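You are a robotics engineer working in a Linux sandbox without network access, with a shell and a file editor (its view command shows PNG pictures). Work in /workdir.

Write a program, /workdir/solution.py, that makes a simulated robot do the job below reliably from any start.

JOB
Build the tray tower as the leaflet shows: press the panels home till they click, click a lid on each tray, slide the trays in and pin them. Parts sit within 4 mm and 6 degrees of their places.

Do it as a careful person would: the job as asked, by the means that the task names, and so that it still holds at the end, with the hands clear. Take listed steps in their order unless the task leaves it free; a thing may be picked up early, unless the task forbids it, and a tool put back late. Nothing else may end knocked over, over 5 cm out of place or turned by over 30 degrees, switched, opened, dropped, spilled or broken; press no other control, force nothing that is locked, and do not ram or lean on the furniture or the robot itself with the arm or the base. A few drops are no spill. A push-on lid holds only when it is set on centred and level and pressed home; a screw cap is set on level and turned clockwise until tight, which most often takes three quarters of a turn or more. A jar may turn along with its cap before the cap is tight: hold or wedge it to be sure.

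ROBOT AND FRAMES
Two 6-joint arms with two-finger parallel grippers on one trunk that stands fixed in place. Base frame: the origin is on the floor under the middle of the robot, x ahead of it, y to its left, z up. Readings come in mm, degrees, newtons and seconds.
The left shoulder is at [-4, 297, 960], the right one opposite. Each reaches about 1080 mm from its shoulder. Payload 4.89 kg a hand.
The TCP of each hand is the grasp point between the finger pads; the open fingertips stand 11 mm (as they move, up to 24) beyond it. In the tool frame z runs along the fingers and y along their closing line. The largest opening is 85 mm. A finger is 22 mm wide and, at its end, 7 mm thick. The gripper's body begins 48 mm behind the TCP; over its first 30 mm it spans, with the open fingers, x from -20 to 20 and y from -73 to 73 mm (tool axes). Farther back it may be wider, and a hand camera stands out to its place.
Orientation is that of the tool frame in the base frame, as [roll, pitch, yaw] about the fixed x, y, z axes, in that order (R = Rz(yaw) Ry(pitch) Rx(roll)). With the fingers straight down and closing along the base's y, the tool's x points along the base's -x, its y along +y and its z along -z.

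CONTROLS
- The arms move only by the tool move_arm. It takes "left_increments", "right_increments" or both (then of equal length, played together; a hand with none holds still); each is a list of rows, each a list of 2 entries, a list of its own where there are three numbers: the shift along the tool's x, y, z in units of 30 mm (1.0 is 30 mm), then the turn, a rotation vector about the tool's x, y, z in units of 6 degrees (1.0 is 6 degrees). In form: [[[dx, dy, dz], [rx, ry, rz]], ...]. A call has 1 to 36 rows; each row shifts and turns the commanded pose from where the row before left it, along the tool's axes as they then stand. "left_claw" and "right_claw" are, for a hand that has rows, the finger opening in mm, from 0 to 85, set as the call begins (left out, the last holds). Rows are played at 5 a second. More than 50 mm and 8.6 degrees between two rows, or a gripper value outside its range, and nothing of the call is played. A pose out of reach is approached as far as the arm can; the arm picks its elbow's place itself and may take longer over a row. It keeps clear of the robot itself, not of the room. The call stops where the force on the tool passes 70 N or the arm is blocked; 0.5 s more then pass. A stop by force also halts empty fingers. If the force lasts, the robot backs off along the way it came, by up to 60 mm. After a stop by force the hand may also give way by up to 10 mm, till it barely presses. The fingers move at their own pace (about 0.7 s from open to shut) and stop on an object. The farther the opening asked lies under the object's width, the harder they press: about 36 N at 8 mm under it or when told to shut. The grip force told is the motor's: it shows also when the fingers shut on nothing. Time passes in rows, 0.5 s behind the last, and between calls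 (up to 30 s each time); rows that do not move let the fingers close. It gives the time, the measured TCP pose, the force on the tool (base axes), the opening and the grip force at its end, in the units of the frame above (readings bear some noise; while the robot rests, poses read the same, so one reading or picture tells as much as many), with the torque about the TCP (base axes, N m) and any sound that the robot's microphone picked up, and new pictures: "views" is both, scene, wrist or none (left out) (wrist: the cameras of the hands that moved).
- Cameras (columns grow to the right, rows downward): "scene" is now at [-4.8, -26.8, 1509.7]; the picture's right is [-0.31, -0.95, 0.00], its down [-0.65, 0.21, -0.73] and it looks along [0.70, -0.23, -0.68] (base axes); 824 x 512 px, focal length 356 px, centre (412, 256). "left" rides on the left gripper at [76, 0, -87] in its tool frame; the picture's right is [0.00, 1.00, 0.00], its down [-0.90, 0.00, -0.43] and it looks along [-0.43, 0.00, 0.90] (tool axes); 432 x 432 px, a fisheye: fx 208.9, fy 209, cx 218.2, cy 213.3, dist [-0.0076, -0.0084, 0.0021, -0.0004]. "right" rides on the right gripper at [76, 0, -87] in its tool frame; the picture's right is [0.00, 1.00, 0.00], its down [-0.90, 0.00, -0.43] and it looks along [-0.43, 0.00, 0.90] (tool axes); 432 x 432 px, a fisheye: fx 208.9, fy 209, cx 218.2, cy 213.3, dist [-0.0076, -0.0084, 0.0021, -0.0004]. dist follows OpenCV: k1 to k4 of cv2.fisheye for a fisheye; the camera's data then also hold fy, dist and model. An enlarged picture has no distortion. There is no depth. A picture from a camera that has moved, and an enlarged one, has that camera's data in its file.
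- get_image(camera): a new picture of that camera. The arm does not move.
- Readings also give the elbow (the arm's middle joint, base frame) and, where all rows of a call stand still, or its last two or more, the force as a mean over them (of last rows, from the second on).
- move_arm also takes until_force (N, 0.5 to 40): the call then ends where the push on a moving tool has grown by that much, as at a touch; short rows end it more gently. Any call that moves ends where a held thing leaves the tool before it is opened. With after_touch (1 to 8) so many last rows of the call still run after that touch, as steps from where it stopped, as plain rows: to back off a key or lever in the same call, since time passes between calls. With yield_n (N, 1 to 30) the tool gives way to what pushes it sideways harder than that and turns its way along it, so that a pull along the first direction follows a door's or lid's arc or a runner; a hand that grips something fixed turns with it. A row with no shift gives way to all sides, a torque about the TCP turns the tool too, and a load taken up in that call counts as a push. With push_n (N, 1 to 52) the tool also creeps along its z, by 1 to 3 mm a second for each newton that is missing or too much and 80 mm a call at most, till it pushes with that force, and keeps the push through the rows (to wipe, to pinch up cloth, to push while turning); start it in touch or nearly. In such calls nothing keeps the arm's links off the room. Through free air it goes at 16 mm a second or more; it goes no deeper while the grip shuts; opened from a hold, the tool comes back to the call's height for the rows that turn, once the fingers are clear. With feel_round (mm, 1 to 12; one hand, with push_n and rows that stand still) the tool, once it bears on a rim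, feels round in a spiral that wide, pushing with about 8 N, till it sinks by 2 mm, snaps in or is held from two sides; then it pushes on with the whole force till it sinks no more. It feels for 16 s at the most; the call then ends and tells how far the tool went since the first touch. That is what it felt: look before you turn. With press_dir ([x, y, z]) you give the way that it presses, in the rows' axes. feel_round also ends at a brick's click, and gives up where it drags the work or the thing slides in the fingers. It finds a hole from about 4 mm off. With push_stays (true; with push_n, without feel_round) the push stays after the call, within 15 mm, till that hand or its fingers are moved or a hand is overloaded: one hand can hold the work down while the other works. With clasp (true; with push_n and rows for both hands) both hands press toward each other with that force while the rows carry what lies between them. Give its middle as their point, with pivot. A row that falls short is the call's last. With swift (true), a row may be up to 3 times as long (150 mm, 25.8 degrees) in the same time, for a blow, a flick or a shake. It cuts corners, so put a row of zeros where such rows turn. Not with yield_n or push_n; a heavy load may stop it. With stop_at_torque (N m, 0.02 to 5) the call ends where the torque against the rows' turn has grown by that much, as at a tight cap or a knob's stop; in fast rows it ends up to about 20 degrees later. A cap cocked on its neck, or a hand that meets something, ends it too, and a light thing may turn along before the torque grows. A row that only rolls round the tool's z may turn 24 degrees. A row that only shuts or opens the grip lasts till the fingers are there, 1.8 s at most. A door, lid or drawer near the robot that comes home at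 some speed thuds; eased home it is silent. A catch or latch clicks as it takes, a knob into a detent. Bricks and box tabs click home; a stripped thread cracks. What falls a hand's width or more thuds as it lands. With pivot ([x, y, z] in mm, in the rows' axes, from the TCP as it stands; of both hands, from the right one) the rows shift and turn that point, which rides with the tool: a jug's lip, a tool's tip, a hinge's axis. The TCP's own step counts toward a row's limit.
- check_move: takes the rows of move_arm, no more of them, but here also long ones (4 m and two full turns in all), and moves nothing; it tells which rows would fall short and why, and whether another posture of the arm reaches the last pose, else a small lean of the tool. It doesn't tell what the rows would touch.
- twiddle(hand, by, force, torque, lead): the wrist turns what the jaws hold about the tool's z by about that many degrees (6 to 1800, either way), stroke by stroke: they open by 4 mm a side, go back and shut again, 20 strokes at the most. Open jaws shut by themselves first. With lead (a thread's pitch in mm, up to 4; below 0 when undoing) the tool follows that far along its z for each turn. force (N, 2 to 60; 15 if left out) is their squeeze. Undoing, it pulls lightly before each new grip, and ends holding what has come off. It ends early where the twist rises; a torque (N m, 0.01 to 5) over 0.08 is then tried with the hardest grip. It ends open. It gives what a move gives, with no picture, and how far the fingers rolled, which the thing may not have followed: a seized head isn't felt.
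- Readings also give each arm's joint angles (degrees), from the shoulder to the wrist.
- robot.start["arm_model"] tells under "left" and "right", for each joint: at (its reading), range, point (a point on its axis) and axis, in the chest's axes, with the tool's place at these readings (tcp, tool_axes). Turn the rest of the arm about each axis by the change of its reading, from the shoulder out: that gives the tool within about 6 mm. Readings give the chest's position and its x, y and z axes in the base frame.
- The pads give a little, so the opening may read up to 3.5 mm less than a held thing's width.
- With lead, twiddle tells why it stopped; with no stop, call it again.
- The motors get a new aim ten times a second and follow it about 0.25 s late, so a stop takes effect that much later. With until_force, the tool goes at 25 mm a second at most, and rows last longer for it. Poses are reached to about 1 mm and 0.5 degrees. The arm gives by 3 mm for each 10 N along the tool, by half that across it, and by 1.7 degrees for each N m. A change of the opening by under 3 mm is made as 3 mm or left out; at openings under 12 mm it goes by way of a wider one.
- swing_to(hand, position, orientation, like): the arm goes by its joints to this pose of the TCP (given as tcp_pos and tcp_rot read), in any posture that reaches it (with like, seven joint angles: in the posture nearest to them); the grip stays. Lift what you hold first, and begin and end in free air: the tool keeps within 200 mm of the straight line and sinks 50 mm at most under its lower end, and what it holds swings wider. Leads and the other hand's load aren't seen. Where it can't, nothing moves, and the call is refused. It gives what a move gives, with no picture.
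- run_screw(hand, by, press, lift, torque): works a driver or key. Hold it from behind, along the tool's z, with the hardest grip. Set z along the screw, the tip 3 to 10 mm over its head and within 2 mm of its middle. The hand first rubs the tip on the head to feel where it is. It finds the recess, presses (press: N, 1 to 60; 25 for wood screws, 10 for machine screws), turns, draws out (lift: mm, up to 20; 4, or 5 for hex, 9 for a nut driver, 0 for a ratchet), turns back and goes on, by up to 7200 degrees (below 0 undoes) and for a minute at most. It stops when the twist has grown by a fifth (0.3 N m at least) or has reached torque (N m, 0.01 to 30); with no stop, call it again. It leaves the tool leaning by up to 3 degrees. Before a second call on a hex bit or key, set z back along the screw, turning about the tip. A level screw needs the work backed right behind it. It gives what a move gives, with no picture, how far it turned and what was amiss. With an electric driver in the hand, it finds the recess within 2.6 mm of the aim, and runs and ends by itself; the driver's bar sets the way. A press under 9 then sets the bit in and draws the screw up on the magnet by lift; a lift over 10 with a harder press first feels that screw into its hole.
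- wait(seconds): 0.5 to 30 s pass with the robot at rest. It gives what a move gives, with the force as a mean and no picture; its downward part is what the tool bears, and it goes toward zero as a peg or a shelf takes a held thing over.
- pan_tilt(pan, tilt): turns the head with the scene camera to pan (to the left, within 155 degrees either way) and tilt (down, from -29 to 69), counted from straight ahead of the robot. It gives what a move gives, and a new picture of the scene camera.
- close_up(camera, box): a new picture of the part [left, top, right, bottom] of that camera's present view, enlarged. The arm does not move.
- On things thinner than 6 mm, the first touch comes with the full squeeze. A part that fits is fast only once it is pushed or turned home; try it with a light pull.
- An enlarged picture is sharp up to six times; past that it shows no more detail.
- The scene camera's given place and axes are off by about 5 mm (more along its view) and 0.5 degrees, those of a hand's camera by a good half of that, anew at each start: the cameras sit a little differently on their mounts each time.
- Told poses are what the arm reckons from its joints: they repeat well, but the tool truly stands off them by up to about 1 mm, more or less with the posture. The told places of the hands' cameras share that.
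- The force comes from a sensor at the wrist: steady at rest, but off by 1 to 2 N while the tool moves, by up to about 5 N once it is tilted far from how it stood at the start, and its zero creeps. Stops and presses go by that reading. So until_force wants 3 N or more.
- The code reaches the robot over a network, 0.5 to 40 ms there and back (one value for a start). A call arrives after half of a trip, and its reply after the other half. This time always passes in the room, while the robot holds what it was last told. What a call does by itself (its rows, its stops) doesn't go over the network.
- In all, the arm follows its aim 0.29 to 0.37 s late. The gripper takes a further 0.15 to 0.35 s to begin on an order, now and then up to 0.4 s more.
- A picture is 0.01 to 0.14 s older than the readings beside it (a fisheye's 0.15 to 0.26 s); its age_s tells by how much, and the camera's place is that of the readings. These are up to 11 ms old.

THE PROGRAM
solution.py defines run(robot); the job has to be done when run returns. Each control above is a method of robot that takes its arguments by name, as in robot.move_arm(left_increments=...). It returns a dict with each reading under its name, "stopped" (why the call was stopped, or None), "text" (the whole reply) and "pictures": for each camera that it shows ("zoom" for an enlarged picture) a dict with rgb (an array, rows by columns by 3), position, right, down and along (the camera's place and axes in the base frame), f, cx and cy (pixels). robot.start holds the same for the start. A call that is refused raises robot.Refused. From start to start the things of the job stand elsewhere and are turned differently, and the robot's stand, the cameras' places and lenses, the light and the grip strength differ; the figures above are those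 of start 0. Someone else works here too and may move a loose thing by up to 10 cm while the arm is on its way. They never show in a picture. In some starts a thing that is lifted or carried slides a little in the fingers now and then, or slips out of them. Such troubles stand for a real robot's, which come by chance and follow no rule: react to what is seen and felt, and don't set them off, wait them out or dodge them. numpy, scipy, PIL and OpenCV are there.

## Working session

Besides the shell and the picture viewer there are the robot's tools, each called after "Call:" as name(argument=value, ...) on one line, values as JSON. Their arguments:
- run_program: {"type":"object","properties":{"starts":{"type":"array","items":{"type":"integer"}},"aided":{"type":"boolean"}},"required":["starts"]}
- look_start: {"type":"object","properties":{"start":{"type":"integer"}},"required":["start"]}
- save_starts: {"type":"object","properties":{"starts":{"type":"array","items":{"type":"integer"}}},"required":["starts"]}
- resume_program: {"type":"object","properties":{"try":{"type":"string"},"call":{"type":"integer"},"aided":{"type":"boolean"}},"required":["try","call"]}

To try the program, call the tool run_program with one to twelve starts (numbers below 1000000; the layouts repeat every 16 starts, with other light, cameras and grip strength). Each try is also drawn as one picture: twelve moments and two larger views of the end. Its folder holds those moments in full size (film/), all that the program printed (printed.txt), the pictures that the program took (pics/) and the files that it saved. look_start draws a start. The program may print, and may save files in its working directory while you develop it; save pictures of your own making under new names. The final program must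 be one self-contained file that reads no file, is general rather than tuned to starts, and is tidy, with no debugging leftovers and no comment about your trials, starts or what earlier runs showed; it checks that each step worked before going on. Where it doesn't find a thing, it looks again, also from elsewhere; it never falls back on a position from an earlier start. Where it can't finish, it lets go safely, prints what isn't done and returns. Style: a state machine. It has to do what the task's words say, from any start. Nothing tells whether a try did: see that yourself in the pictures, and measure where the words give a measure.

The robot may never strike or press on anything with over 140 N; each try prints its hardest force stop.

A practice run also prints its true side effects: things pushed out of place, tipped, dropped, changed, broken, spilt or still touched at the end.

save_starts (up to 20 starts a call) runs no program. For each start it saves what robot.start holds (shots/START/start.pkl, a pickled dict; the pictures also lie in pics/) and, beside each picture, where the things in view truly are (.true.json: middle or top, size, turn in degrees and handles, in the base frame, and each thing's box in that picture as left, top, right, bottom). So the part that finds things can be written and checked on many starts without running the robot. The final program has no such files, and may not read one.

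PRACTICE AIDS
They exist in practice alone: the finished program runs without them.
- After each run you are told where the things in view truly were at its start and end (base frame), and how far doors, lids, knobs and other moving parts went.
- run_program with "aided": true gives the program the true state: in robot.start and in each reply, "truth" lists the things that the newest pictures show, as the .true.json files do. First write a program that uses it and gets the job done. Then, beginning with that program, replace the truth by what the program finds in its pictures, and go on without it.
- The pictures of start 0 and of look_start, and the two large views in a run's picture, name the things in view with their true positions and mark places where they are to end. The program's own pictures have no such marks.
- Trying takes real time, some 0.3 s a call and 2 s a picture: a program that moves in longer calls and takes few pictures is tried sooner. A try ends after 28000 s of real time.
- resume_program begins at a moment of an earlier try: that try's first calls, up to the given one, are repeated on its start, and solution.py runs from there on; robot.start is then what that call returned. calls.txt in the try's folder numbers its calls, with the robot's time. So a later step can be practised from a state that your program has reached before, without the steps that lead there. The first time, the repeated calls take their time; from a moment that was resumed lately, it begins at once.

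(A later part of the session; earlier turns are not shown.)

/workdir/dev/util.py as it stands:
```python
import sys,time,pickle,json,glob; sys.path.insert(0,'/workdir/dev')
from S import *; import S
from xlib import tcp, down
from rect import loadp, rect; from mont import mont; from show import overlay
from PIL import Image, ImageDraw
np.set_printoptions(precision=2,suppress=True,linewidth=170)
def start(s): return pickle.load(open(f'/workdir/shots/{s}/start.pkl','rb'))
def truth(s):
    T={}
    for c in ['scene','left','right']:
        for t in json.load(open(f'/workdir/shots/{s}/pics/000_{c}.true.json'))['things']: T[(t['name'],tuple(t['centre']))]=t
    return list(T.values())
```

View /workdir/runs/016_start32/film.png

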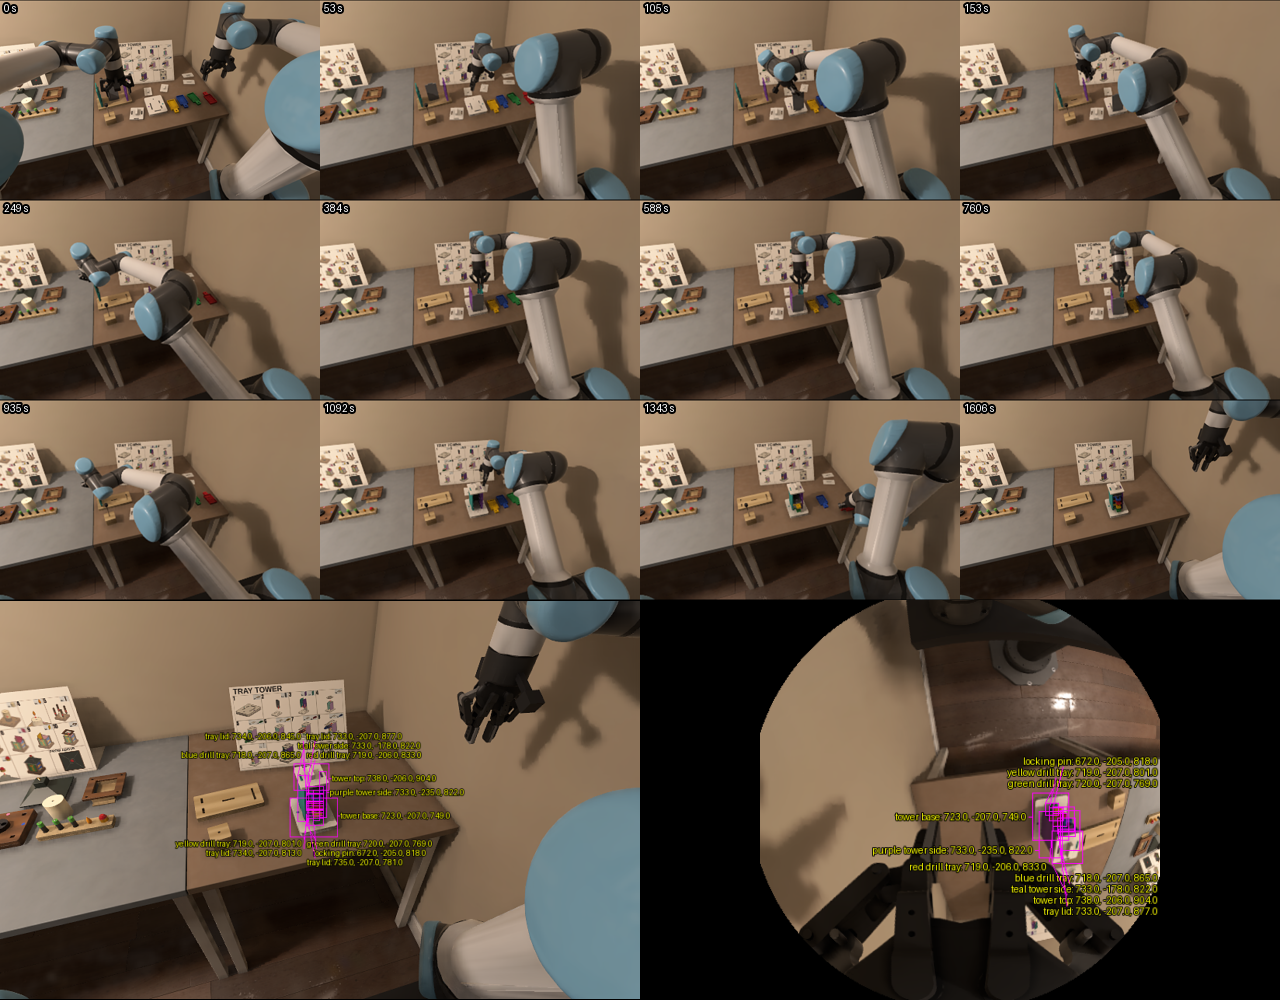

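```bash
cd /workdir; ls -l --time-style=full-iso runs/016_start*/log.txt runs/016_start*/f001.pkl | awk '{print $7,$9}' | cut -c1-8,19- ; sed -n 47,150p runs/016_start32/log.txt | cut -c1-130
```

```text
03:55:06 runs/016_start32/f001.pkl
04:18:10 runs/016_start32/log.txt
03:54:54 runs/016_start33/f001.pkl
04:05:38 runs/016_start33/log.txt
03:55:09 runs/016_start35/f001.pkl
04:04:12 runs/016_start35/log.txt
03:55:19 runs/016_start36/f001.pkl
05:32:00 runs/016_start36/log.txt
03:55:18 runs/016_start37/f001.pkl
04:05:45 runs/016_start37/log.txt
03:55:20 runs/016_start38/f001.pkl
04:04:52 runs/016_start38/log.txt
03:55:15 runs/016_start39/f001.pkl
04:04:16 runs/016_start39/log.txt
03:55:02 runs/016_start40/f001.pkl
04:04:56 runs/016_start40/log.txt
   move back base right (30, 6, 24, 3.0, False) 19.99 30.00 
   -- PICK 60.90 
   locate rack [-0.48  0.6   0.78 -0.04] 0.94 0.82 321 [0.07 0.06 0.03] #8.0
   grip 6.00 [ 0.7 -0.4  1.2] 
   lift 6.00 [ 0.3 -0.6 -0.2] 
   -- CARRY 74.30 
   load back slid [ 3.3  -0.29 -3.44  0.08  1.9  -0.06] 0.80 0.76 0.83 138 #9.0
   locate base [1.14 1.58 1.48 0.01] 1.00 1.00 181 [0.1  0.1  0.08] #9.1
   load back firm [-1.48  0.15  1.46 -0.21 -0.82  0.05] 0.83 0.83 0.85 136 #10.0
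   locate base [ 0.05 -0.06 -0.19  0.01] 0.99 1.00 182 [0.1  0.1  0.08] #10.1
   -- PRESS 86.50 
   down [-0.06 -0.14 11.18] [-0.1  0.2  2.2] 
   down [-0.11 -0.35 11.1 ] [-1.1  0.8 12.3] 
   down [ 1.53 -0.85 11.28] [-0.1  0.4  4.4] 
   down [-0.55 -0.04 11.18] [0.  0.  2.7] 
   down [ 0.56 -1.82 11.37] [0.4 0.2 1.6] 
   down [ 0.61 -2.02 11.3 ] [-0.8  1.  12.5] 
   down [-0.55  0.79 11.38] [-0.3 -0.2  3.3] 
   down [ 2.72  0.26 10.37] [-0.3 -0.2  0.3] 
   down [ 2.46 -0.04  5.47] [0.2 0.3 0.1] 
   press [ 2.46 -0.04  5.47] [ 0.2  0.3 -0.1] 6.00 
   press [2.52 0.06 2.47] [0.1 0.  1.2] 6.00 
   press [ 3.02 -0.45  1.87] [-0.4 -0.1  6.8] 6.00 
     * move_arm None ['heard: snap']
   home [ 2.43 -1.04  0.76] [ 0.1 -4.1 11.3] 
   -- RELEASE 140.20 
   -- CHECK 144.70 
   locate base [ 0.19 -0.49 -0.29  0.32] 0.95 0.92 223 [0.07 0.07 0.05] #11.0
   -- PLAN 144.70 
   move purple base right (-10, 6, 24, 1.5, False) 10.65 30.00 
   -- PICK 144.70 
   locate rack [-0.09 -1.29  0.12  0.01] 0.95 0.88 268 [0.1  0.07 0.04] #12.0
   grip 6.00 [ 0.1 -0.5  0. ] 
   lift 6.00 [-0.1 -0.3 -1.2] 
   -- CARRY 169.20 
   load purple firm [ 0.2   0.33  0.73 -0.04  0.08 -0.03] 0.97 0.90 0.88 116 #13.0
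   locate base [-0.24 -0.16  0.62  0.  ] 1.00 0.96 191 [0.07 0.07 0.06] #13.1
   load purple slid [ 0.2  -0.04  3.25 -0.23 -4.91 -0.09] 0.80 0.48 0.72 117 #14.0
   locate base [ 0.16 -0.43 -0.69  0.17] 1.00 0.84 175 [0.07 0.08 0.08] #14.1
   -- PRESS 179.20 
   down [ 0.08 -0.13 10.13] [0.4 0.1 0.2] 
   down [ 0.95 -0.08  6.43] [0.3 1.7 2.7] 
   press [ 0.95 -0.08  6.43] [-0.4  1.5  2.7] 6.00 
   press [0.27 0.3  3.54] [-1.2  0.3  6.7] 6.00 
   press [ 0.16  0.04 -0.77] [-1.4 -0.6  3.9] 6.00 
   press [ 0.26 -0.2  -0.87] [-2.9 -0.7 10.3] 6.00 
   press [ 0.35 -0.1  -0.87] [-4.4 -0.9 16.8] 6.00 
   press [ 0.32 -0.25 -0.88] [-6.  -1.4 23.3] 6.00 
   press [ 0.25 -0.3  -0.87] [-8.2 -1.  29.6] 6.00 
   press [ 0.42 -0.35 -0.98] [-8.7 -1.5 35.7] 6.00 
   press [ 0.05  0.38 -2.56] [-11.4  -1.   39.1] 6.00 
   press [ 0.26  1.52 -6.36] [-12.4  -1.4  39.4] 6.00 
press: the purple slides in the fingers as it is pressed
   -- RECOVER 196.60 
   -- PLAN 199.30 
   -- CARRY 199.30 
   load purple firm [ 1.59 -0.2  -2.61  0.15  1.86 -0.07] 0.83 0.85 0.80 111 #15.0
   locate base [-1.52  0.19 -0.45 -0.63] 0.98 0.88 183 [0.07 0.08 0.07] #15.1
   load purple firm [ 0.28  0.3  -1.11 -0.13 -0.77 -0.02] 0.77 0.80 0.80 118 #16.0
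   locate base [ 0.34 -0.54  0.17  0.03] 1.00 0.90 151 [0.07 0.09 0.08] #16.1
   -- PRESS 202.90 
   down [ 0.59  0.   10.22] [-0.8  0.6  0.2] 
   down [-0.02 -0.23  5.52] [ 0.   0.5 -0.7] 
   press [-0.02 -0.23  5.52] [ 0.7  0.5 -0.1] 6.00 
   press [-0.05 -0.11  2.12] [0.4 0.4 0.3] 6.00 
   press [ 0.05 -0.11  1.32] [-1.1 -0.2  5.3] 6.00 
   press [-0.07 -0.14  1.21] [-2.7 -0.2 11.9] 6.00 
   press [ 0.13 -0.27  1.21] [-4.1 -0.6 18.4] 6.00 
   press [ 0.23 -0.17  1.11] [-5.9 -1.1 24.4] 6.00 
   press [ 0.4  -0.14  1.21] [-9.1 -1.3 31.3] 6.00 
   press [ 0.5  -0.01  1.12] [-11.4  -1.6  37.4] 6.00 
     * move_arm None ['heard: snap']
   home [ 0.57 -0.79 -2.57] [-8.3 -1.4 37.8] 
   -- RELEASE 222.30 
   -- CHECK 227.40 
   locate base [ 0.33  0.56 -0.    0.4 ] 0.97 0.86 182 [0.06 0.07 0.05] #17.0
   -- PLAN 227.40 
   move teal base right (-30, 6, 24, 4.5, False) 23.50 30.00 
   -- PICK 227.40 
   locate rack [ 0.04 -0.11 -0.92 -0.  ] 0.99 0.97 186 [0.1  0.07 0.05] #18.0
   grip 6.00 [-0.7  0.1 -0.4] 
   lift 6.00 [-0.8 -0.1 -1.5] 
   -- CARRY 248.50 
   load teal slid [-2.59  0.24  2.32  0.14 12.12  0.04] 0.85 0.81 0.80 169 #19.0
   locate base [ 0.06 -0.81  0.53 -0.06] 0.94 0.74 86 [0.13 0.18 0.11] #19.1
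   load teal firm [ 0.1  -0.37  0.22  0.03 -0.05 -0.14] 0.80 0.73 0.73 164 #20.0
   locate base [-0.38  0.72  0.13 -0.04] 0.82 0.71 125 [0.09 0.08 0.06] #20.1
   -- PRESS 263.40 
   down [-0.02  0.24 12.26] [-0.3 -0.3  3.7] 
   down [ 0.29  1.49 12.45] [ 0.2 -0.2  4.4] 
   down [ 0.56 -1.57 12.46] [0.2 0.5 5.2] 
   down [ 0.89  0.18 12.55] [-0.3 -0.4  3.6] 
   down [-0.71  0.44 12.46] [-0.4 -0.2  4.5] 
   down [ 0.11  2.59 12.35] [-0.6 -0.5  3.5] 
   down [-0.55 -3.1  12.46] [-0.2 -0.3  5.1] 
   down [ 1.88  0.12 12.46] [-0.5  0.1  4.6] 
   down [-2.32  0.26 12.46] [-0.4  0.2  4.6] 
   down [ 0.43  4.49 12.35] [-0.5 -0.1  4.4] 
   down [-0.24 -4.61 12.26] [-0.2  0.3  5.6] 
   press [-0.2  -0.41 15.16] [ 0.1  0.4 -1.1] 6.00 
   press [-0.   -0.71 12.36] [-0.6  0.   3.9] 6.00 
   press [-0.08 -0.11 12.56] [-1.7  0.2 15.3] 6.00 
   press [-0.13 -1.11 12.26] [-1.7 -0.2 26. ] 6.00 
press: the teal does not click home
```

```bash
cd /workdir; grep -n -A42 "move purple" runs/016_start38/log.txt | cut -c1-130; cd dev; python3 v.py 016_start32 13 14 19 20 016_start38 13 14
```

```text
68:   move purple base right (0, 6, 24, 0.0, False) 20.50 30.00 
69-   -- PICK 103.20 
70-   locate rack [-0.09  0.58  0.74  0.08] 1.00 0.89 315 [0.09 0.07 0.03] #12.0
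71-   grip 6.00 [-0.2  0.4 -0.6] 
72-   lift 6.00 [-0.6 -0.2 -1.2] 
73-   -- CARRY 120.20 
74-   load purple slid [  0.49  -0.07 -13.9   -0.01 -27.96   0.01] 0.77 0.56 0.78 77 #13.0
75-   locate base [ 0.11  0.33 -0.49 -0.04] 1.00 0.93 175 [0.07 0.09 0.07] #13.1
76-   load purple slid [ 5.31 -0.01 12.43 -0.2  28.3   0.09] 0.95 0.68 0.94 58 #14.0
77-   locate base [0.18 0.81 0.5  0.13] 1.00 0.98 88 [0.13 0.13 0.15] #14.1
78-   -- PRESS 125.50 
79-   down [-0.08  0.87 10.48] [-0.1  0.2  0.5] 
80-   down [-0.11  0.96  7.38] [0.3 0.1 3.5] 
81-   press [-0.11  0.96  7.38] [ 0.6  0.1 -4.9] 6.00 
82-   press [-0.27  0.89  7.37] [-0.3 -0.3  4.5] 6.00 
83-   press [-0.31  0.95  7.37] [ 0.4 -1.  13.1] 6.00 
84-   press [-0.31  1.42  7.28] [-0.7  0.6 20.8] 6.00 
85-   press [-0.4   2.09  7.19] [-6.2  1.3 30. ] 6.00 
86-   press [-0.34  3.38  4.53] [-4.7 -0.3 34.5] 6.00 
87-   press [-0.37  4.03  2.03] [-5.1  0.4 34.5] 6.00 
88-press: the purple slides in the fingers as it is pressed
89-   -- RECOVER 142.70 
90-   -- PLAN 145.20 
91-   -- CARRY 145.20 
92-   load purple slid [ 0.07 -0.15 -2.66 -0.    6.63 -0.13] 0.84 0.51 0.80 131 #15.0
93-   locate base [-0.02 -7.68  0.46 -0.68] 1.00 0.95 176 [0.07 0.09 0.08] #15.1
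94-   load purple firm [ 0.86  0.07 -1.04  0.08 -0.28  0.04] 0.81 0.80 0.80 113 #16.0
95-   locate base [ 0.11 -0.2   0.07  0.02] 1.00 0.97 179 [0.07 0.07 0.07] #16.1
96-   -- PRESS 149.60 
97-   down [ 0.57 -0.55 10.83] [ 0.3  0.3 -1.3] 
98-   down [ 0.52 -0.8   6.03] [ 0.5  0.  -0.5] 
99-   press [ 0.52 -0.8   6.03] [0.7 0.5 0.6] 6.00 
100-   press [ 0.69 -1.27  2.33] [ 1.1 -0.4  0.2] 6.00 
101-   press [ 0.62 -1.08  2.03] [0.2 0.  6.7] 6.00 
102-   press [ 0.43 -0.83  1.93] [-0.6 -0.1 10.5] 6.00 
103-     * move_arm None ['heard: snap']
104-   home [ 0.38 -1.08  0.73] [-3.1 -0.8 15.5] 
105-   -- RELEASE 163.70 
106-   -- CHECK 168.40 
107-   locate base [ 0.49 -1.04 -0.03 -0.15] 0.97 0.89 279 [0.05 0.05 0.04] #17.0
108-   -- PLAN 168.40 
109-   move teal base right (20, 6, 24, 2.0, False) 12.26 30.00 
110-   -- PICK 168.40 
```

View /workdir/m0.png

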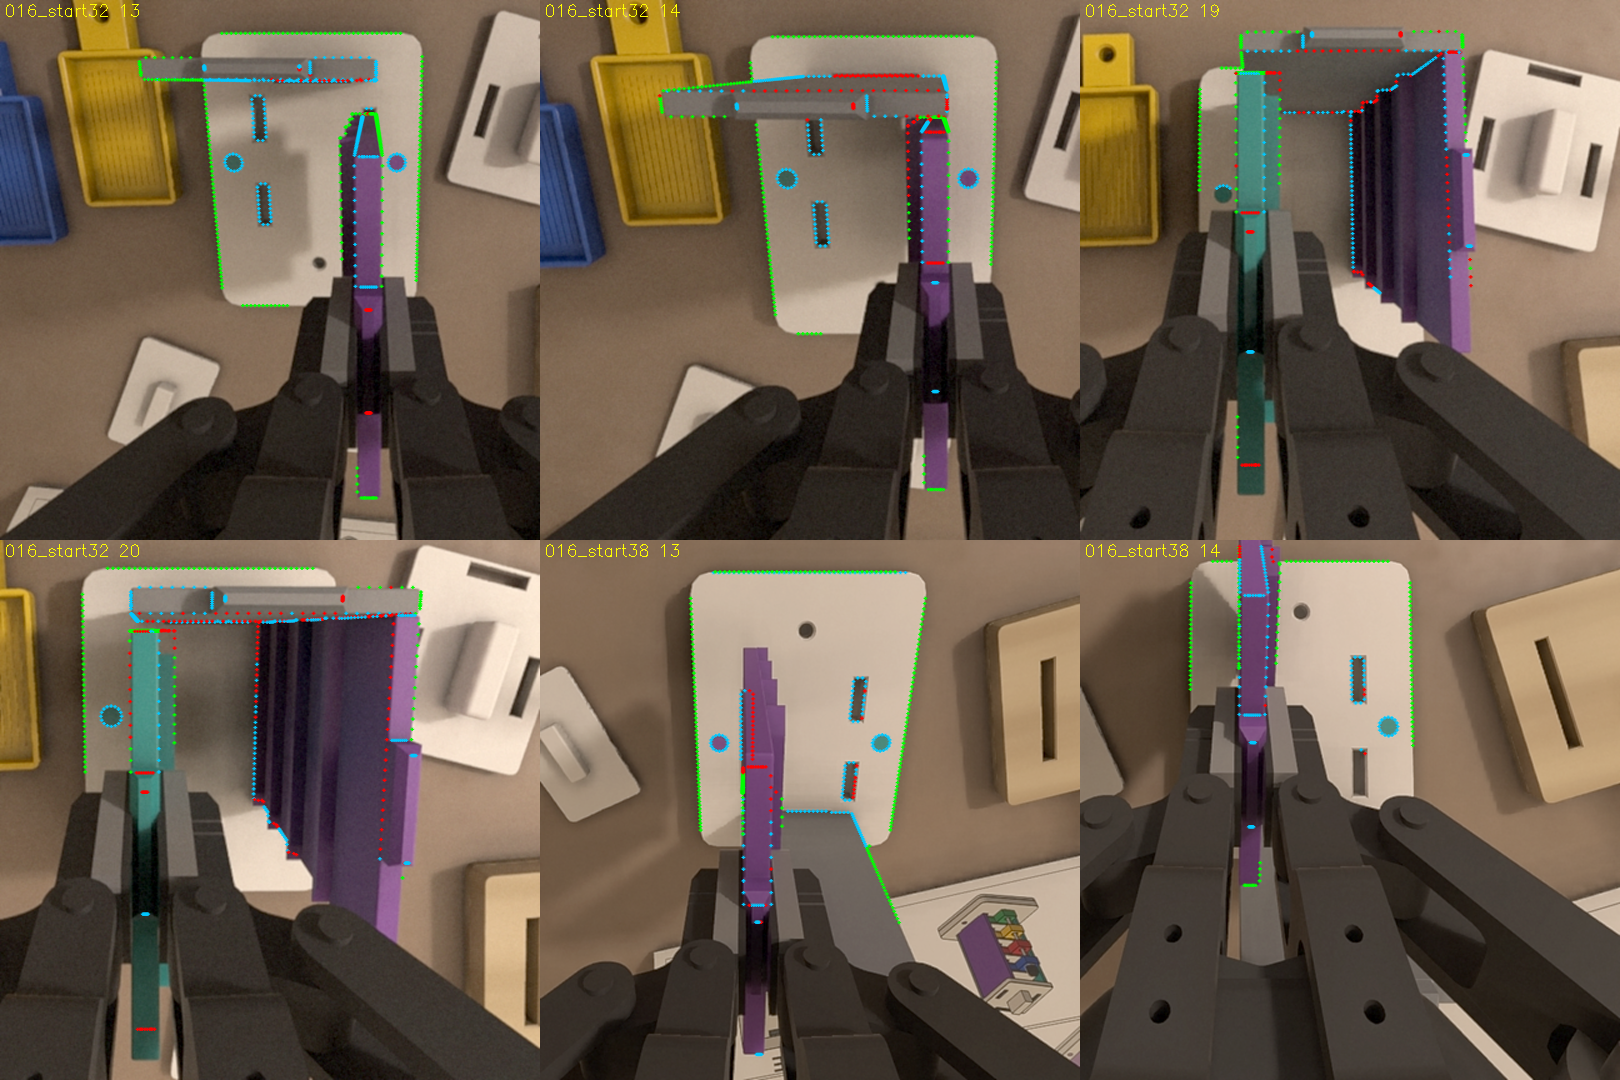

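```bash
cd /workdir; ls; wc -l src/*.py; ls runs | tail -20; wc runs/016_start36/log.txt; head -c 6000 runs/016_start36/log.txt
```

```text
build.sh
dev
m0.png
m1.png
pics
runs
shots
solution.py
src
start0
t.py
tab.py
   155 src/a_geometry.py
   228 src/b_parts.py
   196 src/c_vision.py
    86 src/d_arm.py
   164 src/e_survey.py
   395 src/f_motion.py
   280 src/g_plan.py
   175 src/h_eyes.py
   402 src/i_builder.py
  2081 total
012_start25
012_start26
012_start27
012_start28
012_start29
012_start30
012_start31
013_start34
014_start32
014_start34
015_start32
015_start34
016_start32
016_start33
016_start35
016_start36
016_start37
016_start38
016_start39
016_start40
  452  4352 25473 runs/016_start36/log.txt
   -- SURVEY 0.00 
   table 1.51 1.00 
   table 1.81 1.00 
   find rack (array([817.87,  17.32]), np.float64(-79.27838899134711)) 
   find block (array([655.12,  81.88]), np.float64(-70.03049462071787)) 
   find green (array([ 684.89, -486.98]), np.float64(-89.93429388871984)) 
   find yellow (array([ 566.32, -271.78]), np.float64(76.46675511206695)) 
   find red (array([ 583.11, -572.35]), np.float64(94.07739658422926)) 
   find blue (array([ 632.2 , -408.63]), np.float64(-98.3121344767739)) 
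   find leaflet (array([ 946.3 , -128.07]), np.float64(8.786752366262734)) 
   find base (array([ 747.57, -193.69]), np.float64(-81.96562140277464)) 
   find top (array([657.4 , -45.66]), np.float64(111.38654825545335)) 
   find lid 1 (array([ 890.46, -401.42]), np.float64(-85.5951854870557)) 
   find lid 2 (array([ 743.17, -313.55]), np.float64(-86.81717827453053)) 
   find lid 3 (array([ 865.67, -476.59]), np.float64(-92.37624355306846)) 
   find lid 4 (array([ 820.78, -568.46]), np.float64(-123.95893550146005)) 
   -- SEARCH 21.90 
   cal 0 15 1.00 348 #1.0
   cal 0 42 0.61 387 #2.0
   cal 80 28 1.00 403 #3.0
   cal -80 28 0.50 403 #4.0
   cal 40 20 1.00 403 #5.0
   cal -40 20 1.00 348 #6.0
   calibrated right [ 0.75  0.73 -0.51  0.5  -0.14 -0.21 -0.93 -2.69 -6.21  0.07] 10.72 
search: the right camera's views of the base do not agree
   -- RECOVER 57.60 
   -- SEARCH 59.20 
   cal 0 15 1.00 348 #7.0
   cal 0 42 0.62 387 #8.0
   cal 80 28 1.00 403 #9.0
   cal -80 28 0.50 403 #10.0
   cal 40 20 1.00 403 #11.0
   cal -40 20 1.00 348 #12.0
   calibrated right [ 0.7   0.72 -0.58  0.5  -0.16 -0.22 -0.86 -2.71 -6.11  0.12] 10.53 
search: the right camera's views of the base do not agree
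   -- RECOVER 84.90 
   -- SEARCH 86.50 
   cal 0 15 1.00 348 #13.0
   cal 0 42 0.63 387 #14.0
   cal 80 28 1.00 403 #15.0
   cal -80 28 0.50 403 #16.0
   cal 40 20 1.00 403 #17.0
   cal -40 20 1.00 348 #18.0
   calibrated right [ 0.59  0.45 -0.77  0.43 -0.14 -0.25 -0.92 -2.8  -6.16  0.13] 8.98 
   locate rack [ 0.39  1.91 -6.87 -0.17] 0.98 0.87 321 [0.12 0.16 0.09] #19.0
   locate block [ 2.07  1.5  -2.52 -0.86] 0.99 0.99 105 [0.64 0.23 0.91] #19.1
   locate yellow [0. 0. 0. 0.] 0.00 0.00 0 [inf inf inf] #19.2
   locate blue [0. 0. 0. 0.] 0.00 0.00 0 [inf inf inf] #19.3
   locate leaflet [-4.21  0.16 -2.63  0.19] 0.98 0.98 89 [0.6  0.63 0.24] #19.4
   locate base [0.05 0.74 0.3  0.09] 0.99 1.00 188 [0.23 0.17 0.16] #19.5
   locate top [ 0.26 -0.97 -3.18 -0.3 ] 1.00 1.00 128 [0.15 0.22 0.29] #19.6
   locate lid 1 [-6.4  -5.2  -0.28  0.39] 0.96 0.96 73 [1.73 1.17 1.34] #19.7
   locate lid 2 [-4.61 -2.33 -0.14  0.11] 1.00 1.00 57 [1.21 0.57 0.97] #19.8
   locate table [-24.73  -2.97   0.03  -0.47] 0.97 0.97 65 [3.6  1.71 0.12] #19.9
   locate green [-3.12 -3.62 -1.28 -0.21] 0.82 0.84 120 [0.52 0.37 0.37] #20.0
   locate yellow [ 1.59  2.33 -0.27 -2.45] 0.79 0.82 99 [0.58 0.31 0.46] #20.1
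   locate red [ 3.83  3.43 -2.48  0.28] 0.98 0.99 129 [0.68 0.34 0.44] #20.2
   locate blue [-1.43 -2.02 -0.93  0.13] 1.00 1.00 125 [0.19 0.29 0.27] #20.3
   locate leaflet [-0.89  1.    1.76 -0.81] 0.98 0.98 59 [1.39 0.58 0.46] #20.4
   locate base [ 0.42 -0.55  0.66 -0.21] 0.99 1.00 182 [0.33 0.36 0.21] #20.5
   locate top [-0.   -0.    3.18 -0.  ] 0.00 0.00 0 [inf inf inf] #20.6
   locate lid 1 [ 5.16 -1.12 -0.65 -0.39] 1.00 1.00 96 [0.32 1.32 0.74] #20.7
   locate lid 2 [ 4.89 -0.7  -1.27 -0.1 ] 1.00 1.00 96 [0.4  0.7  0.69] #20.8
   locate lid 3 [-2.03 -5.77 -1.05  0.03] 1.00 1.00 96 [0.45 1.24 0.8 ] #20.9
   locate lid 4 [ 0.43 -7.88 -1.24 -0.55] 1.00 1.00 96 [0.3  1.33 0.74] #20.10
   locate table [-3.12  7.94 -0.05  0.62] 0.70 0.70 131 [1.79 1.33 0.12] #20.11
   -- PLAN 119.80 
   move back base right (10, 6, 24, 1.0, False) 25.16 30.00 
   -- PICK 119.80 
   locate rack [ 0.02 -0.36  0.59  0.05] 0.96 0.86 310 [0.06 0.06 0.03] #21.0
   grip 6.10 [ 0.3 -0.1  0.4] 
   lift 6.10 [-0.4 -0.2 -0.8] 
   -- CARRY 139.10 
   load back firm [-0.27  0.15 -0.09 -0.12  0.09  0.02] 0.91 0.90 0.91 139 #22.0
   locate base [ 0.55  0.04 -1.18  0.08] 1.00 0.99 180 [0.08 0.09 0.07] #22.1
   load back firm [-0.24  0.03  0.3   0.06  0.03 -0.01] 0.90 0.84 0.87 139 #23.0
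   locate base [-0.28  0.07  0.15 -0.  ] 1.00 0.99 180 [0.07 0.08 0.07] #23.1
   -- PRESS 146.20 
   down [-0.26 -0.41 10.47] [-0.1 -0.4  0. ] 
   down [-0.59 -0.26  5.47] [ 0.5 -0.8  0.1] 
   press [-0.59 -0.26  5.47] [ 0.1 -0.2  0. ] 6.10 
   press [-0.69 -0.71  1.67] [-0.1 -0.4  0.2] 6.10 
   press [-0.64 -0.32  1.07] [-0.4  0.1  4.3] 6.10 
   press [-0.4   0.19  0.87] [-1.1 -0.2  9.7] 6.10 
     * move_arm None ['heard: snap']
   home [ 0.13  0.15 -0.13] [-2.9 -0.2 13.6] 
   -- RELEASE 160.20 
   -- CHECK 164.80 
   locate base [ 0.89 -0.22 -0.25 -0.  ] 0.96 0.92 207 [0.05 0.06 0.05] #24.0
   -- PLAN 164.80 
   move purple base right (0, 6, 24, 0.0, False) 30.00 30.00 
   -- PICK 164.80 
   locate rack [-1.11 -0.84  4.61 -0.08] 0.37 0.61 274 [0.11 0.08 0.04] #25.0
pick: the rack is not where it was
   -- RECOVER 169.20 
   -- SEARCH 171.90 
   locate block [-0.25 -0.04  0.37  0.05] 1.00 1.00 105 [0.62 0.22 0.88] #26.0
   locate yellow [-0.    0.    0.27  0.  ] 0.00 0.00 0 [inf inf inf] #26.1
   locate blue [-0.   -0.    0.93 -0.  ] 0.00 0.00 0 [inf inf inf] #26.2
   locate leaflet [ 0.25  0.06  0.26 -0.09] 0.95 0.95 114 [0.47 0.47 0.17] #26.3
   locate base [-0.81  0.54  1.66  0.17] 0.99 0.92 258 [0.2  0.16 0.15] #26.4
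   locate top [ 0.01  0.17  0.6  -0.01] 1.00 1.00 128 [0.15 0.22 0.28] #26.5
   locate lid 1 [-4.51  1.21  0.69  0.67] 0.96 0.96 70 [1.74 1.15 1.37] #26.6
   locate lid 2 [-4.21  0.69  1.28  0.04] 0.98 0.98 57 [1.21 0.57 0.98] #26.7
   locate table [-0.03 -6.9  -0.07 -0.65] 0.84 0.84 70 [5.37 1.65 0.13] #26.8
   find rack (array([816.94,  15.77]), np.float64(-79.50505318610026)) 
   -- PLAN 174.00 
   move purple base right (10, 6, 24, 1.0, False) 30.00 30.00 
   -- PICK 174.00 
   locate rack [-1.67  2.97 -2.   -0.16] 0.48 0.63 291 [0.12 0.1  0.05] #27.0
pick: the r
```

```bash
cd /workdir; cat src/i_builder.py
```

```text
# ---------------------------------------------------------------- the state machine

STEPS = PANELS + ("top",) + TRAYS + ("pin",)
HARDEST_PRESS = 56.0
MOST_TRIES = 24   # moves and setbacks for one step of the leaflet
MOST_MISSES = 3   # failed tries at a seat, before the thing is put down and taken anew
PROBES = ((0, 0), (1.3, 0), (-1.3, 0), (0, 1.1), (0, -1.1), (2.6, 0), (-2.6, 0), (0, 2.2), (0, -2.2), (4, 0), (-4, 0))


def make_parts():
    """All things, in the order in which they are best looked for."""
    parts = {name: Thing(name) for name in ("rack", "block") + TRAYS + ("leaflet", "base", "top") + PANELS + ("pin",)}
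    parts.update({f"lid {number}": Thing(f"lid {number}", "lid") for number in range(1, len(TRAYS) + 1)})
    for name, offset in IN_HOLDER.items():
        parts[name].put(offset, parts["block" if name == "pin" else "rack"])
    return parts


class Builder:
    """Each state is a method that does one step, checks it and returns the next state, or raises a Setback."""

    def __init__(self, robot):
        self.link = Link(robot)
        self.parts = make_parts()
        self.room = Room(list(self.parts.values()))
        self.hands = [Hand(name, self.link, self.room) for name in HANDS]
        for hand, other in zip(self.hands, reversed(self.hands)):
            hand.other = other
        self.eyes = Eyes(self.link, self.room, self.parts, self.hands)
        self.planner = Planner(self.room, self.parts, self.hands)
        self.hand = None       # the one at work; the other rests
        self.move = None
        self.retreat = None    # where the hand backs off to if the present step fails
        self.focus = None      # where the present step takes place
        self.misses = 0        # failed tries at the seat with the present hold
        self.tries = Counter()

    def run(self):
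        state = State.SURVEY
        while state is not State.DONE:
            try:
                debug("--", state.name, self.link.reading["clock"])
                state = getattr(self, state.name.lower())()
            except Setback as setback:
                print(f"{state.name.lower()}: {setback}")
                state = self.after_setback(state)
        undone = [name for name in STEPS if not self.parts[name].fitted]
        print("Not done: " + ", ".join(undone) if undone else "The tray tower is built and pinned.")

    def step(self):
        """The part that the leaflet asks for next."""
        return next((name for name in STEPS if not self.parts[name].fitted), None)

    def after_setback(self, state):
        task = "finish" if state is State.FINISH else "survey" if state is State.SURVEY else self.step()
        self.tries[task] += 1
        if task == "finish":
            return State.FINISH if self.tries[task] < 3 else State.DONE
        if task == "survey":
            return State.SURVEY if self.tries[task] < 5 else State.DONE
        return State.RECOVER if self.tries[task] < MOST_TRIES else State.FINISH

    # ---- helpers

    def lost(self):
        return [thing.name for thing in self.room.missing() if thing.kind != "leaflet"]

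    def choose_rest(self, hand):
        """Parks the hand where it hides the least of the table from the head."""
        table, area = self.room.table.place, self.eyes.work_area()
        side = np.sign(hand.foot[1])
        view = copy.copy(self.eyes.scene_lens)

        def hiding(tool):
            view.boxes, view.balls = [], hand.balls(tool)
            return view.hidden(area).mean() - 0.0002 * side * apply(inv(table), tool[:3, 3])[1]

        rests = [flat(*hand.foot[:2], height, heading(table) + side * swing) @ shift(x=out) @ pointing(0)
                 for swing in range(-40, 70, 8) for out, height in ((380, 1180), (320, 1130))]
        for tool in sorted(rests, key=hiding):
            if self.room.margin(hand, [tool], OPEN) > 12:
                with suppress(NoWay):
                    hand.travel(tool)
                    return tool
        return hand.aim

    def park(self, hand):
        if difference(hand.aim, hand.rest)[0] > 10:
            hand.travel(hand.rest)

    def take_up(self, hand):
        """Makes this the hand at work."""
        self.park(hand.other)
        self.hand = self.planner.favourite = hand
        if not hand.calibrated:
            self.eyes.calibrate(hand)

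    def tool_at(self, off=(0, 0, 0)):
        """The tool pose that puts the held thing this far from its seat."""
        return self.move.seat.place(off) @ inv(self.move.thing.offset)

    def gone_in(self):
        """How far the held thing is from its seat, along the seat's axes."""
        seat = self.move.seat
        return (self.move.thing.place[:3, 3] - seat.place()[:3, 3]) @ seat.frame[:3, :3]

    def holding(self):
        grasp, gap = self.move.grasp, self.hand.gap
        return 8 < gap < grasp.opening - 3 if grasp.askew else max(1.2, grasp.width - 5) < gap < grasp.width + 3

    def check_hold(self):
        if not self.holding():
            raise Setback(f"the {self.move.thing.name} is not held as it should be")

    def confirm(self, thing, picture, refine=True):
        """Makes sure that the place of a thing is known exactly."""
        if self.eyes.locate(thing, picture, refine=refine) in (Sight.GONE, Sight.DOUBTFUL):
            self.focus = thing.place[:3, 3]
            thing.go_missing()
            raise Setback(f"the {thing.name} is not where it was")
        if thing.doubt > 2 * EXACT:
            raise Setback(f"the {thing.name} does not show well")

    def look_at_seat(self, refine):
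        """Measures the held thing and what it is to go on, in one picture."""
        thing, seat, hand, _ = self.move
        self.check_hold()
        host = seat.parent and seat.parent.root
        picture = hand.picture(np.vstack([apply(each.place, each.wire()) for each in (thing, host) if each]))
        if self.eyes.see_load(hand, picture) in (Sight.GONE, Sight.DOUBTFUL) and seat.action is not State.LAY:
            raise self.miss("does not sit in the fingers as it should")
        if host and seat.action is not State.SLIDE:
            self.confirm(host, picture, refine)

    def miss(self, what):
        self.misses += 1
        return Setback(f"the {self.move.thing.name} {what}")

    def probes(self):
        """Shifts round the seat, first along the way in which the fingers hold the thing least surely."""
        ways = unit(self.hand.aim[:3, :2].T * (1, 1, 0)) @ self.move.seat.frame[:3, :3]
        return np.array(PROBES) @ ways

    def lower(self, depth, step):
        """Lowers the held thing to this height over its seat. Tells whether something bore it before."""
        unloaded = self.hand.force
        while self.gone_in()[2] > depth:
            self.hand.slide_by((0, 0, -np.clip(self.gone_in()[2] + 0.5, step, 4.5)), 1.5)
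            debug("down", self.gone_in(), self.hand.force - unloaded)
            self.check_hold()
            if (self.hand.force - unloaded)[2] > 2.5:
                return self.gone_in()[2] > depth
        return False

    def enter(self):
        """Brings the held thing past the rim of its seat, or else to where it has sunk the deepest."""
        thing, seat, hand, _ = self.move
        over, heights = seat.lead_in[-1][2] - 2, []
        for probe in self.probes():
            hand.settle(self.tool_at(probe + (0, 0, over)), thing.offset[:3, 3])
            if not self.lower(max(over - 8, over / 2), 2):
                return
            heights.append((self.gone_in()[2] + 0.2 * np.linalg.norm(probe), tuple(probe)))
            hand.slide_by((0, 0, over - self.gone_in()[2] + 1), 3)
        hand.settle(self.tool_at(np.add(min(heights)[1], (0, 0, over))), thing.offset[:3, 3])

    def set_down(self):
        """Lowers the held thing until something bears it. Tells whether that is its seat."""
        return self.lower(-18, 1.5) and self.gone_in()[2] < 6

    # ---- states

    def survey(self):
        """Finds the table, takes the arms out of the head's view and looks for all things."""
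        tries = self.tries["survey"]
        pan, tilt = self.link.robot.start["head pan, tilt"]
        first = self.link.robot.start if not tries else self.link.call("pan_tilt", pan=pan + (12, -12, 25, -25)[tries - 1], tilt=tilt)
        self.eyes.find_table(first["pictures"]["scene"])
        rests = [self.choose_rest(hand) for hand in self.hands]
        self.eyes.find_table(self.link.picture("scene", None, None))
        self.eyes.scan_scene()
        for hand, rest in zip(self.hands, rests):
            hand.rests_at(rest)
        middle = apply(self.room.table.place, (200, 330, 0))
        self.hand = self.planner.favourite = min(self.hands, key=lambda hand: np.linalg.norm(hand.foot - middle))
        return State.SEARCH

    def search(self):
        """Looks for what is missing from ever new places, then measures what only the head has seen."""
        hand = self.hand
        if self.focus is not None:
            self.eyes.look_over(hand, self.focus)
        if self.lost():
            if not hand.load:
                self.park(hand)
            self.eyes.scan_scene()
        for spot in itertools.product((170, 380), (400, 180, 650), [0]):
            if self.lost():
                self.eyes.look_over(hand, apply(self.room.table.place, spot))
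        if self.parts["base"].known:
            self.take_up(hand)
        for thing in self.room.standing():
            if thing.known and thing.doubt > HAND_DOUBT and not hand.load:
                self.eyes.look_over(hand, thing.place[:3, 3])
        if self.lost():
            raise Setback("cannot find: " + ", ".join(self.lost()))
        return State.PLAN

    def plan(self):
        """Chooses the next move; with a thing in hand, whether to go on with it or to put it away."""
        if self.hand.load:
            thing, seat, hand, grasp = self.move
            if self.misses >= MOST_MISSES or self.planner.seat_margin(hand, thing, grasp._replace(tool=inv(thing.offset)), seat) < -3:
                self.planner.note_failure(self.move)
                self.move = self.move._replace(seat=self.planner.put_away(self.move) or seat)
                self.misses = 0
            return State.CARRY
        self.tries[self.step()] += 1
        if self.step() is None or self.tries[self.step()] > MOST_TRIES:
            return State.FINISH
        move = self.planner.next_move(self.step())
        if move is None:
            raise Setback(f"no hand gets at the {self.step()} part")
        debug("move", move.thing.name, move.seat.parent and move.seat.parent.name, move.hand.name, move.grasp[1:],
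              self.planner.pick_margin(move.hand, move.thing, move.grasp), self.planner.seat_margin(move.hand, move.thing, move.grasp, move.seat))
        self.take_up(move.hand)
        self.move, self.misses = move, 0
        return State.PICK

    def pick(self):
        """Looks at the thing from just over it, takes it and lifts it."""
        thing, _, hand, grasp = self.move
        root = thing.root
        self.focus = thing.place[:3, 3]
        self.planner.note_failure(self.move)
        hand.travel(shift(z=HOVER) @ thing.place @ grasp.tool, grasp.opening)
        self.confirm(root, hand.picture(apply(root.place, root.wire())))
        if self.planner.pick_margin(hand, thing, grasp) < -2:
            return State.PLAN
        tool = thing.place @ grasp.tool
        self.retreat = shift(z=HOVER) @ tool
        hand.play(line(hand.aim, self.retreat, 10) + line(self.retreat, shift(z=35) @ tool, 10), still=0)
        if hand.play(line(hand.aim, tool, 5), until_force=8):
            raise Setback(f"the fingers meet something on their way down to the {thing.name}")
        hand.settle(tool, (0, 0, 0))
        hand.play([], gap=0, free=False)
        debug("grip", hand.gap, hand.force)
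        self.check_hold()
        x, _, z, _, tilt, _ = to_twist(inv(tool) @ hand.place)
        way_out = (0, 0, HOVER) if thing.parent is not self.parts["base"] else root.place[:3, 1] * (TRAY_ENTRY - 12) + (0, 0, 2)
        thing.put(inv(grasp.tool @ from_twist(np.array([x, 0, z, 0, tilt, 0]))), hand)
        hand.load, self.retreat = thing, None
        if hand.slide_by(way_out, 8):
            raise Setback(f"the {thing.name} does not come up")
        debug("lift", hand.gap, hand.force)
        self.check_hold()
        self.planner.forget_failure(self.move)
        return State.CARRY

    def carry(self):
        """Brings the thing up to its seat, looking at both on the way."""
        thing, seat, hand, _ = self.move
        self.focus = seat.place()[:3, 3]
        if seat.action is State.SLIDE:
            self.confirm(seat.parent, self.eyes.tower_picture(hand))
        hand.travel(self.tool_at(seat.lead_in[0]))
        self.look_at_seat(refine=True)
        for off in seat.lead_in[1:]:
            self.retreat = self.tool_at(seat.lead_in[0])
            if hand.play(line(hand.aim, self.retreat, 10) + line(self.retreat, self.tool_at(off), 8)):
                raise Setback(f"the {thing.name} does not get to its seat")
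            self.look_at_seat(refine=False)
        return seat.action

    def press(self):
        """Sets the thing into its seat and presses, step by step, until it clicks."""
        thing, _, hand, _ = self.move
        clicks, unloaded, touch = self.link.clicks, hand.force, None
        self.enter()
        while self.link.clicks == clicks:
            height, push = self.gone_in()[2], np.linalg.norm(hand.force - unloaded)
            debug("press", self.gone_in(), hand.force - unloaded, hand.gap)
            if touch is None and push > 10:
                touch = height
            if touch is not None and height < touch - 4:
                thing.put(inv(hand.place) @ shift(z=touch - 1 - height) @ thing.place, hand)
                raise self.miss("slides in the fingers as it is pressed")
            if push > (HARDEST_PRESS if height < 8 else 25) or height < -18:
                raise self.miss("does not click home")
            hand.slide_by((0, 0, -np.clip(height - 2, 3, 5)), 1.5)
            self.check_hold()
        debug("home", self.gone_in(), hand.force - unloaded)
        return State.RELEASE

    def slide(self):
        """Slides the tray along its rails until it meets the back."""
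        thing, seat, hand, _ = self.move
        base = seat.parent
        hand.settle(self.tool_at(seat.lead_in[-1]), apply(thing.offset, (0, 44, 0)))
        self.retreat = self.tool_at((0, TRAY_ENTRY - 12, 3))
        for off in ((0, TRAY_ENTRY + 36, 2.5), (0, 2.5, 1.5)):
            stopped = hand.slide_by(base.place[:3, :3] @ (off - self.gone_in()), 5, until_force=7)
            debug("slide", self.gone_in(), hand.force @ base.place[:3, :3], stopped)
            self.check_hold()
            if (stopped and self.gone_in()[1] < -2) or (off[1] < 0 and self.eyes.tower_gives_way(hand)):
                raise self.miss("tray catches in the tower")
        if not self.set_down():
            raise self.miss("tray does not come to lie on its rails")
        return State.RELEASE

    def thread(self):
        """Lowers the pin through the handles, feeling round where it catches."""
        thing, seat, hand, _ = self.move
        hand.settle(self.tool_at((0, 0, 130)), thing.offset[:3, 3])
        self.retreat = self.tool_at(seat.lead_in[0])
        for probe in self.probes():
            if probe.any():
                hand.play(line(hand.aim, self.tool_at(probe + (0, 0, self.gone_in()[2] + 4)), 2), free=False)
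            stopped = hand.slide_by((0, 0, -self.gone_in()[2] - 3), 4, until_force=6)
            debug("thread", self.gone_in(), hand.force, stopped)
            self.check_hold()
            if self.gone_in()[2] < 3:
                return State.RELEASE
        raise self.miss("does not go through the handles")

    def lay(self):
        """Lowers the thing until the table or its holder bears it."""
        thing, seat, hand, _ = self.move
        self.retreat = self.tool_at(seat.lead_in[0])
        if seat.parent:
            self.enter()
        else:
            hand.settle(self.tool_at((0, 0, 20)), thing.offset[:3, 3])
        if not self.set_down():
            self.misses = MOST_MISSES
            raise Setback(f"the {thing.name} does not come to rest where it is put down")
        return State.RELEASE

    def release(self):
        """Eases off, opens and draws the hand clear."""
        thing, seat, hand, _ = self.move
        hand.play(line(hand.aim, hand.place, 5), free=False)
        hand.play([], gap=hand.gap + 10, free=False)
        thing.put(seat.offset if seat.parent else levelled(thing.place), seat.parent)
        hand.load, self.retreat = None, None
        hand.play(line(hand.aim, shift(*(seat.frame[:3, :3] @ seat.way_out)) @ hand.aim, 10))
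        return State.CHECK

    def check(self):
        """Looks whether the thing has stayed where it was let go."""
        thing, seat, hand, _ = self.move
        root = thing.root
        if seat.action is State.SLIDE:
            picture = self.eyes.tower_picture(hand)
            self.confirm(root, picture)
            self.eyes.see_tray(thing, picture)
            if thing.offset[1, 3] < seat.offset[1, 3] - 2:
                raise Setback(f"the {thing.name} tray stands out of the tower")
            thing.fitted = True
        else:
            thing.fitted = seat.parent is self.parts["base"]
            self.confirm(root, hand.picture(apply(root.place, root.wire())))
        return State.PLAN

    def recover(self):
        """Backs the hand off and takes stock of what it holds."""
        hand, retreat = self.hand, self.retreat
        self.retreat = None
        if hand.load and not self.holding():
            self.focus = hand.load.place[:3, 3]
            hand.load.go_missing()
            hand.load = None
        if self.move and not hand.load:
            hand.play([], gap=max(self.move.grasp.opening, hand.gap + 8), free=False)
        if retreat is not None:
            hand.play(line(hand.aim, retreat, 8))
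        if hand.load and 0 < self.misses < MOST_MISSES and not self.room.missing():
            return State.PLAN
        hand.rise(200)
        return State.SEARCH

    def finish(self):
        """Puts down what the hand may still hold, and takes the hands clear."""
        hand = self.hand
        if self.retreat is not None:
            self.recover()
        if hand.load:
            seat = self.planner.put_away(self.move)
            if seat is None:
                raise Setback(f"there is no place to put the {hand.load.name} down")
            self.move = self.move._replace(seat=seat)
            self.carry()
            self.lay()
            self.release()
        self.park(hand)
        return State.DONE


def run(robot):
    Builder(robot).run()
```

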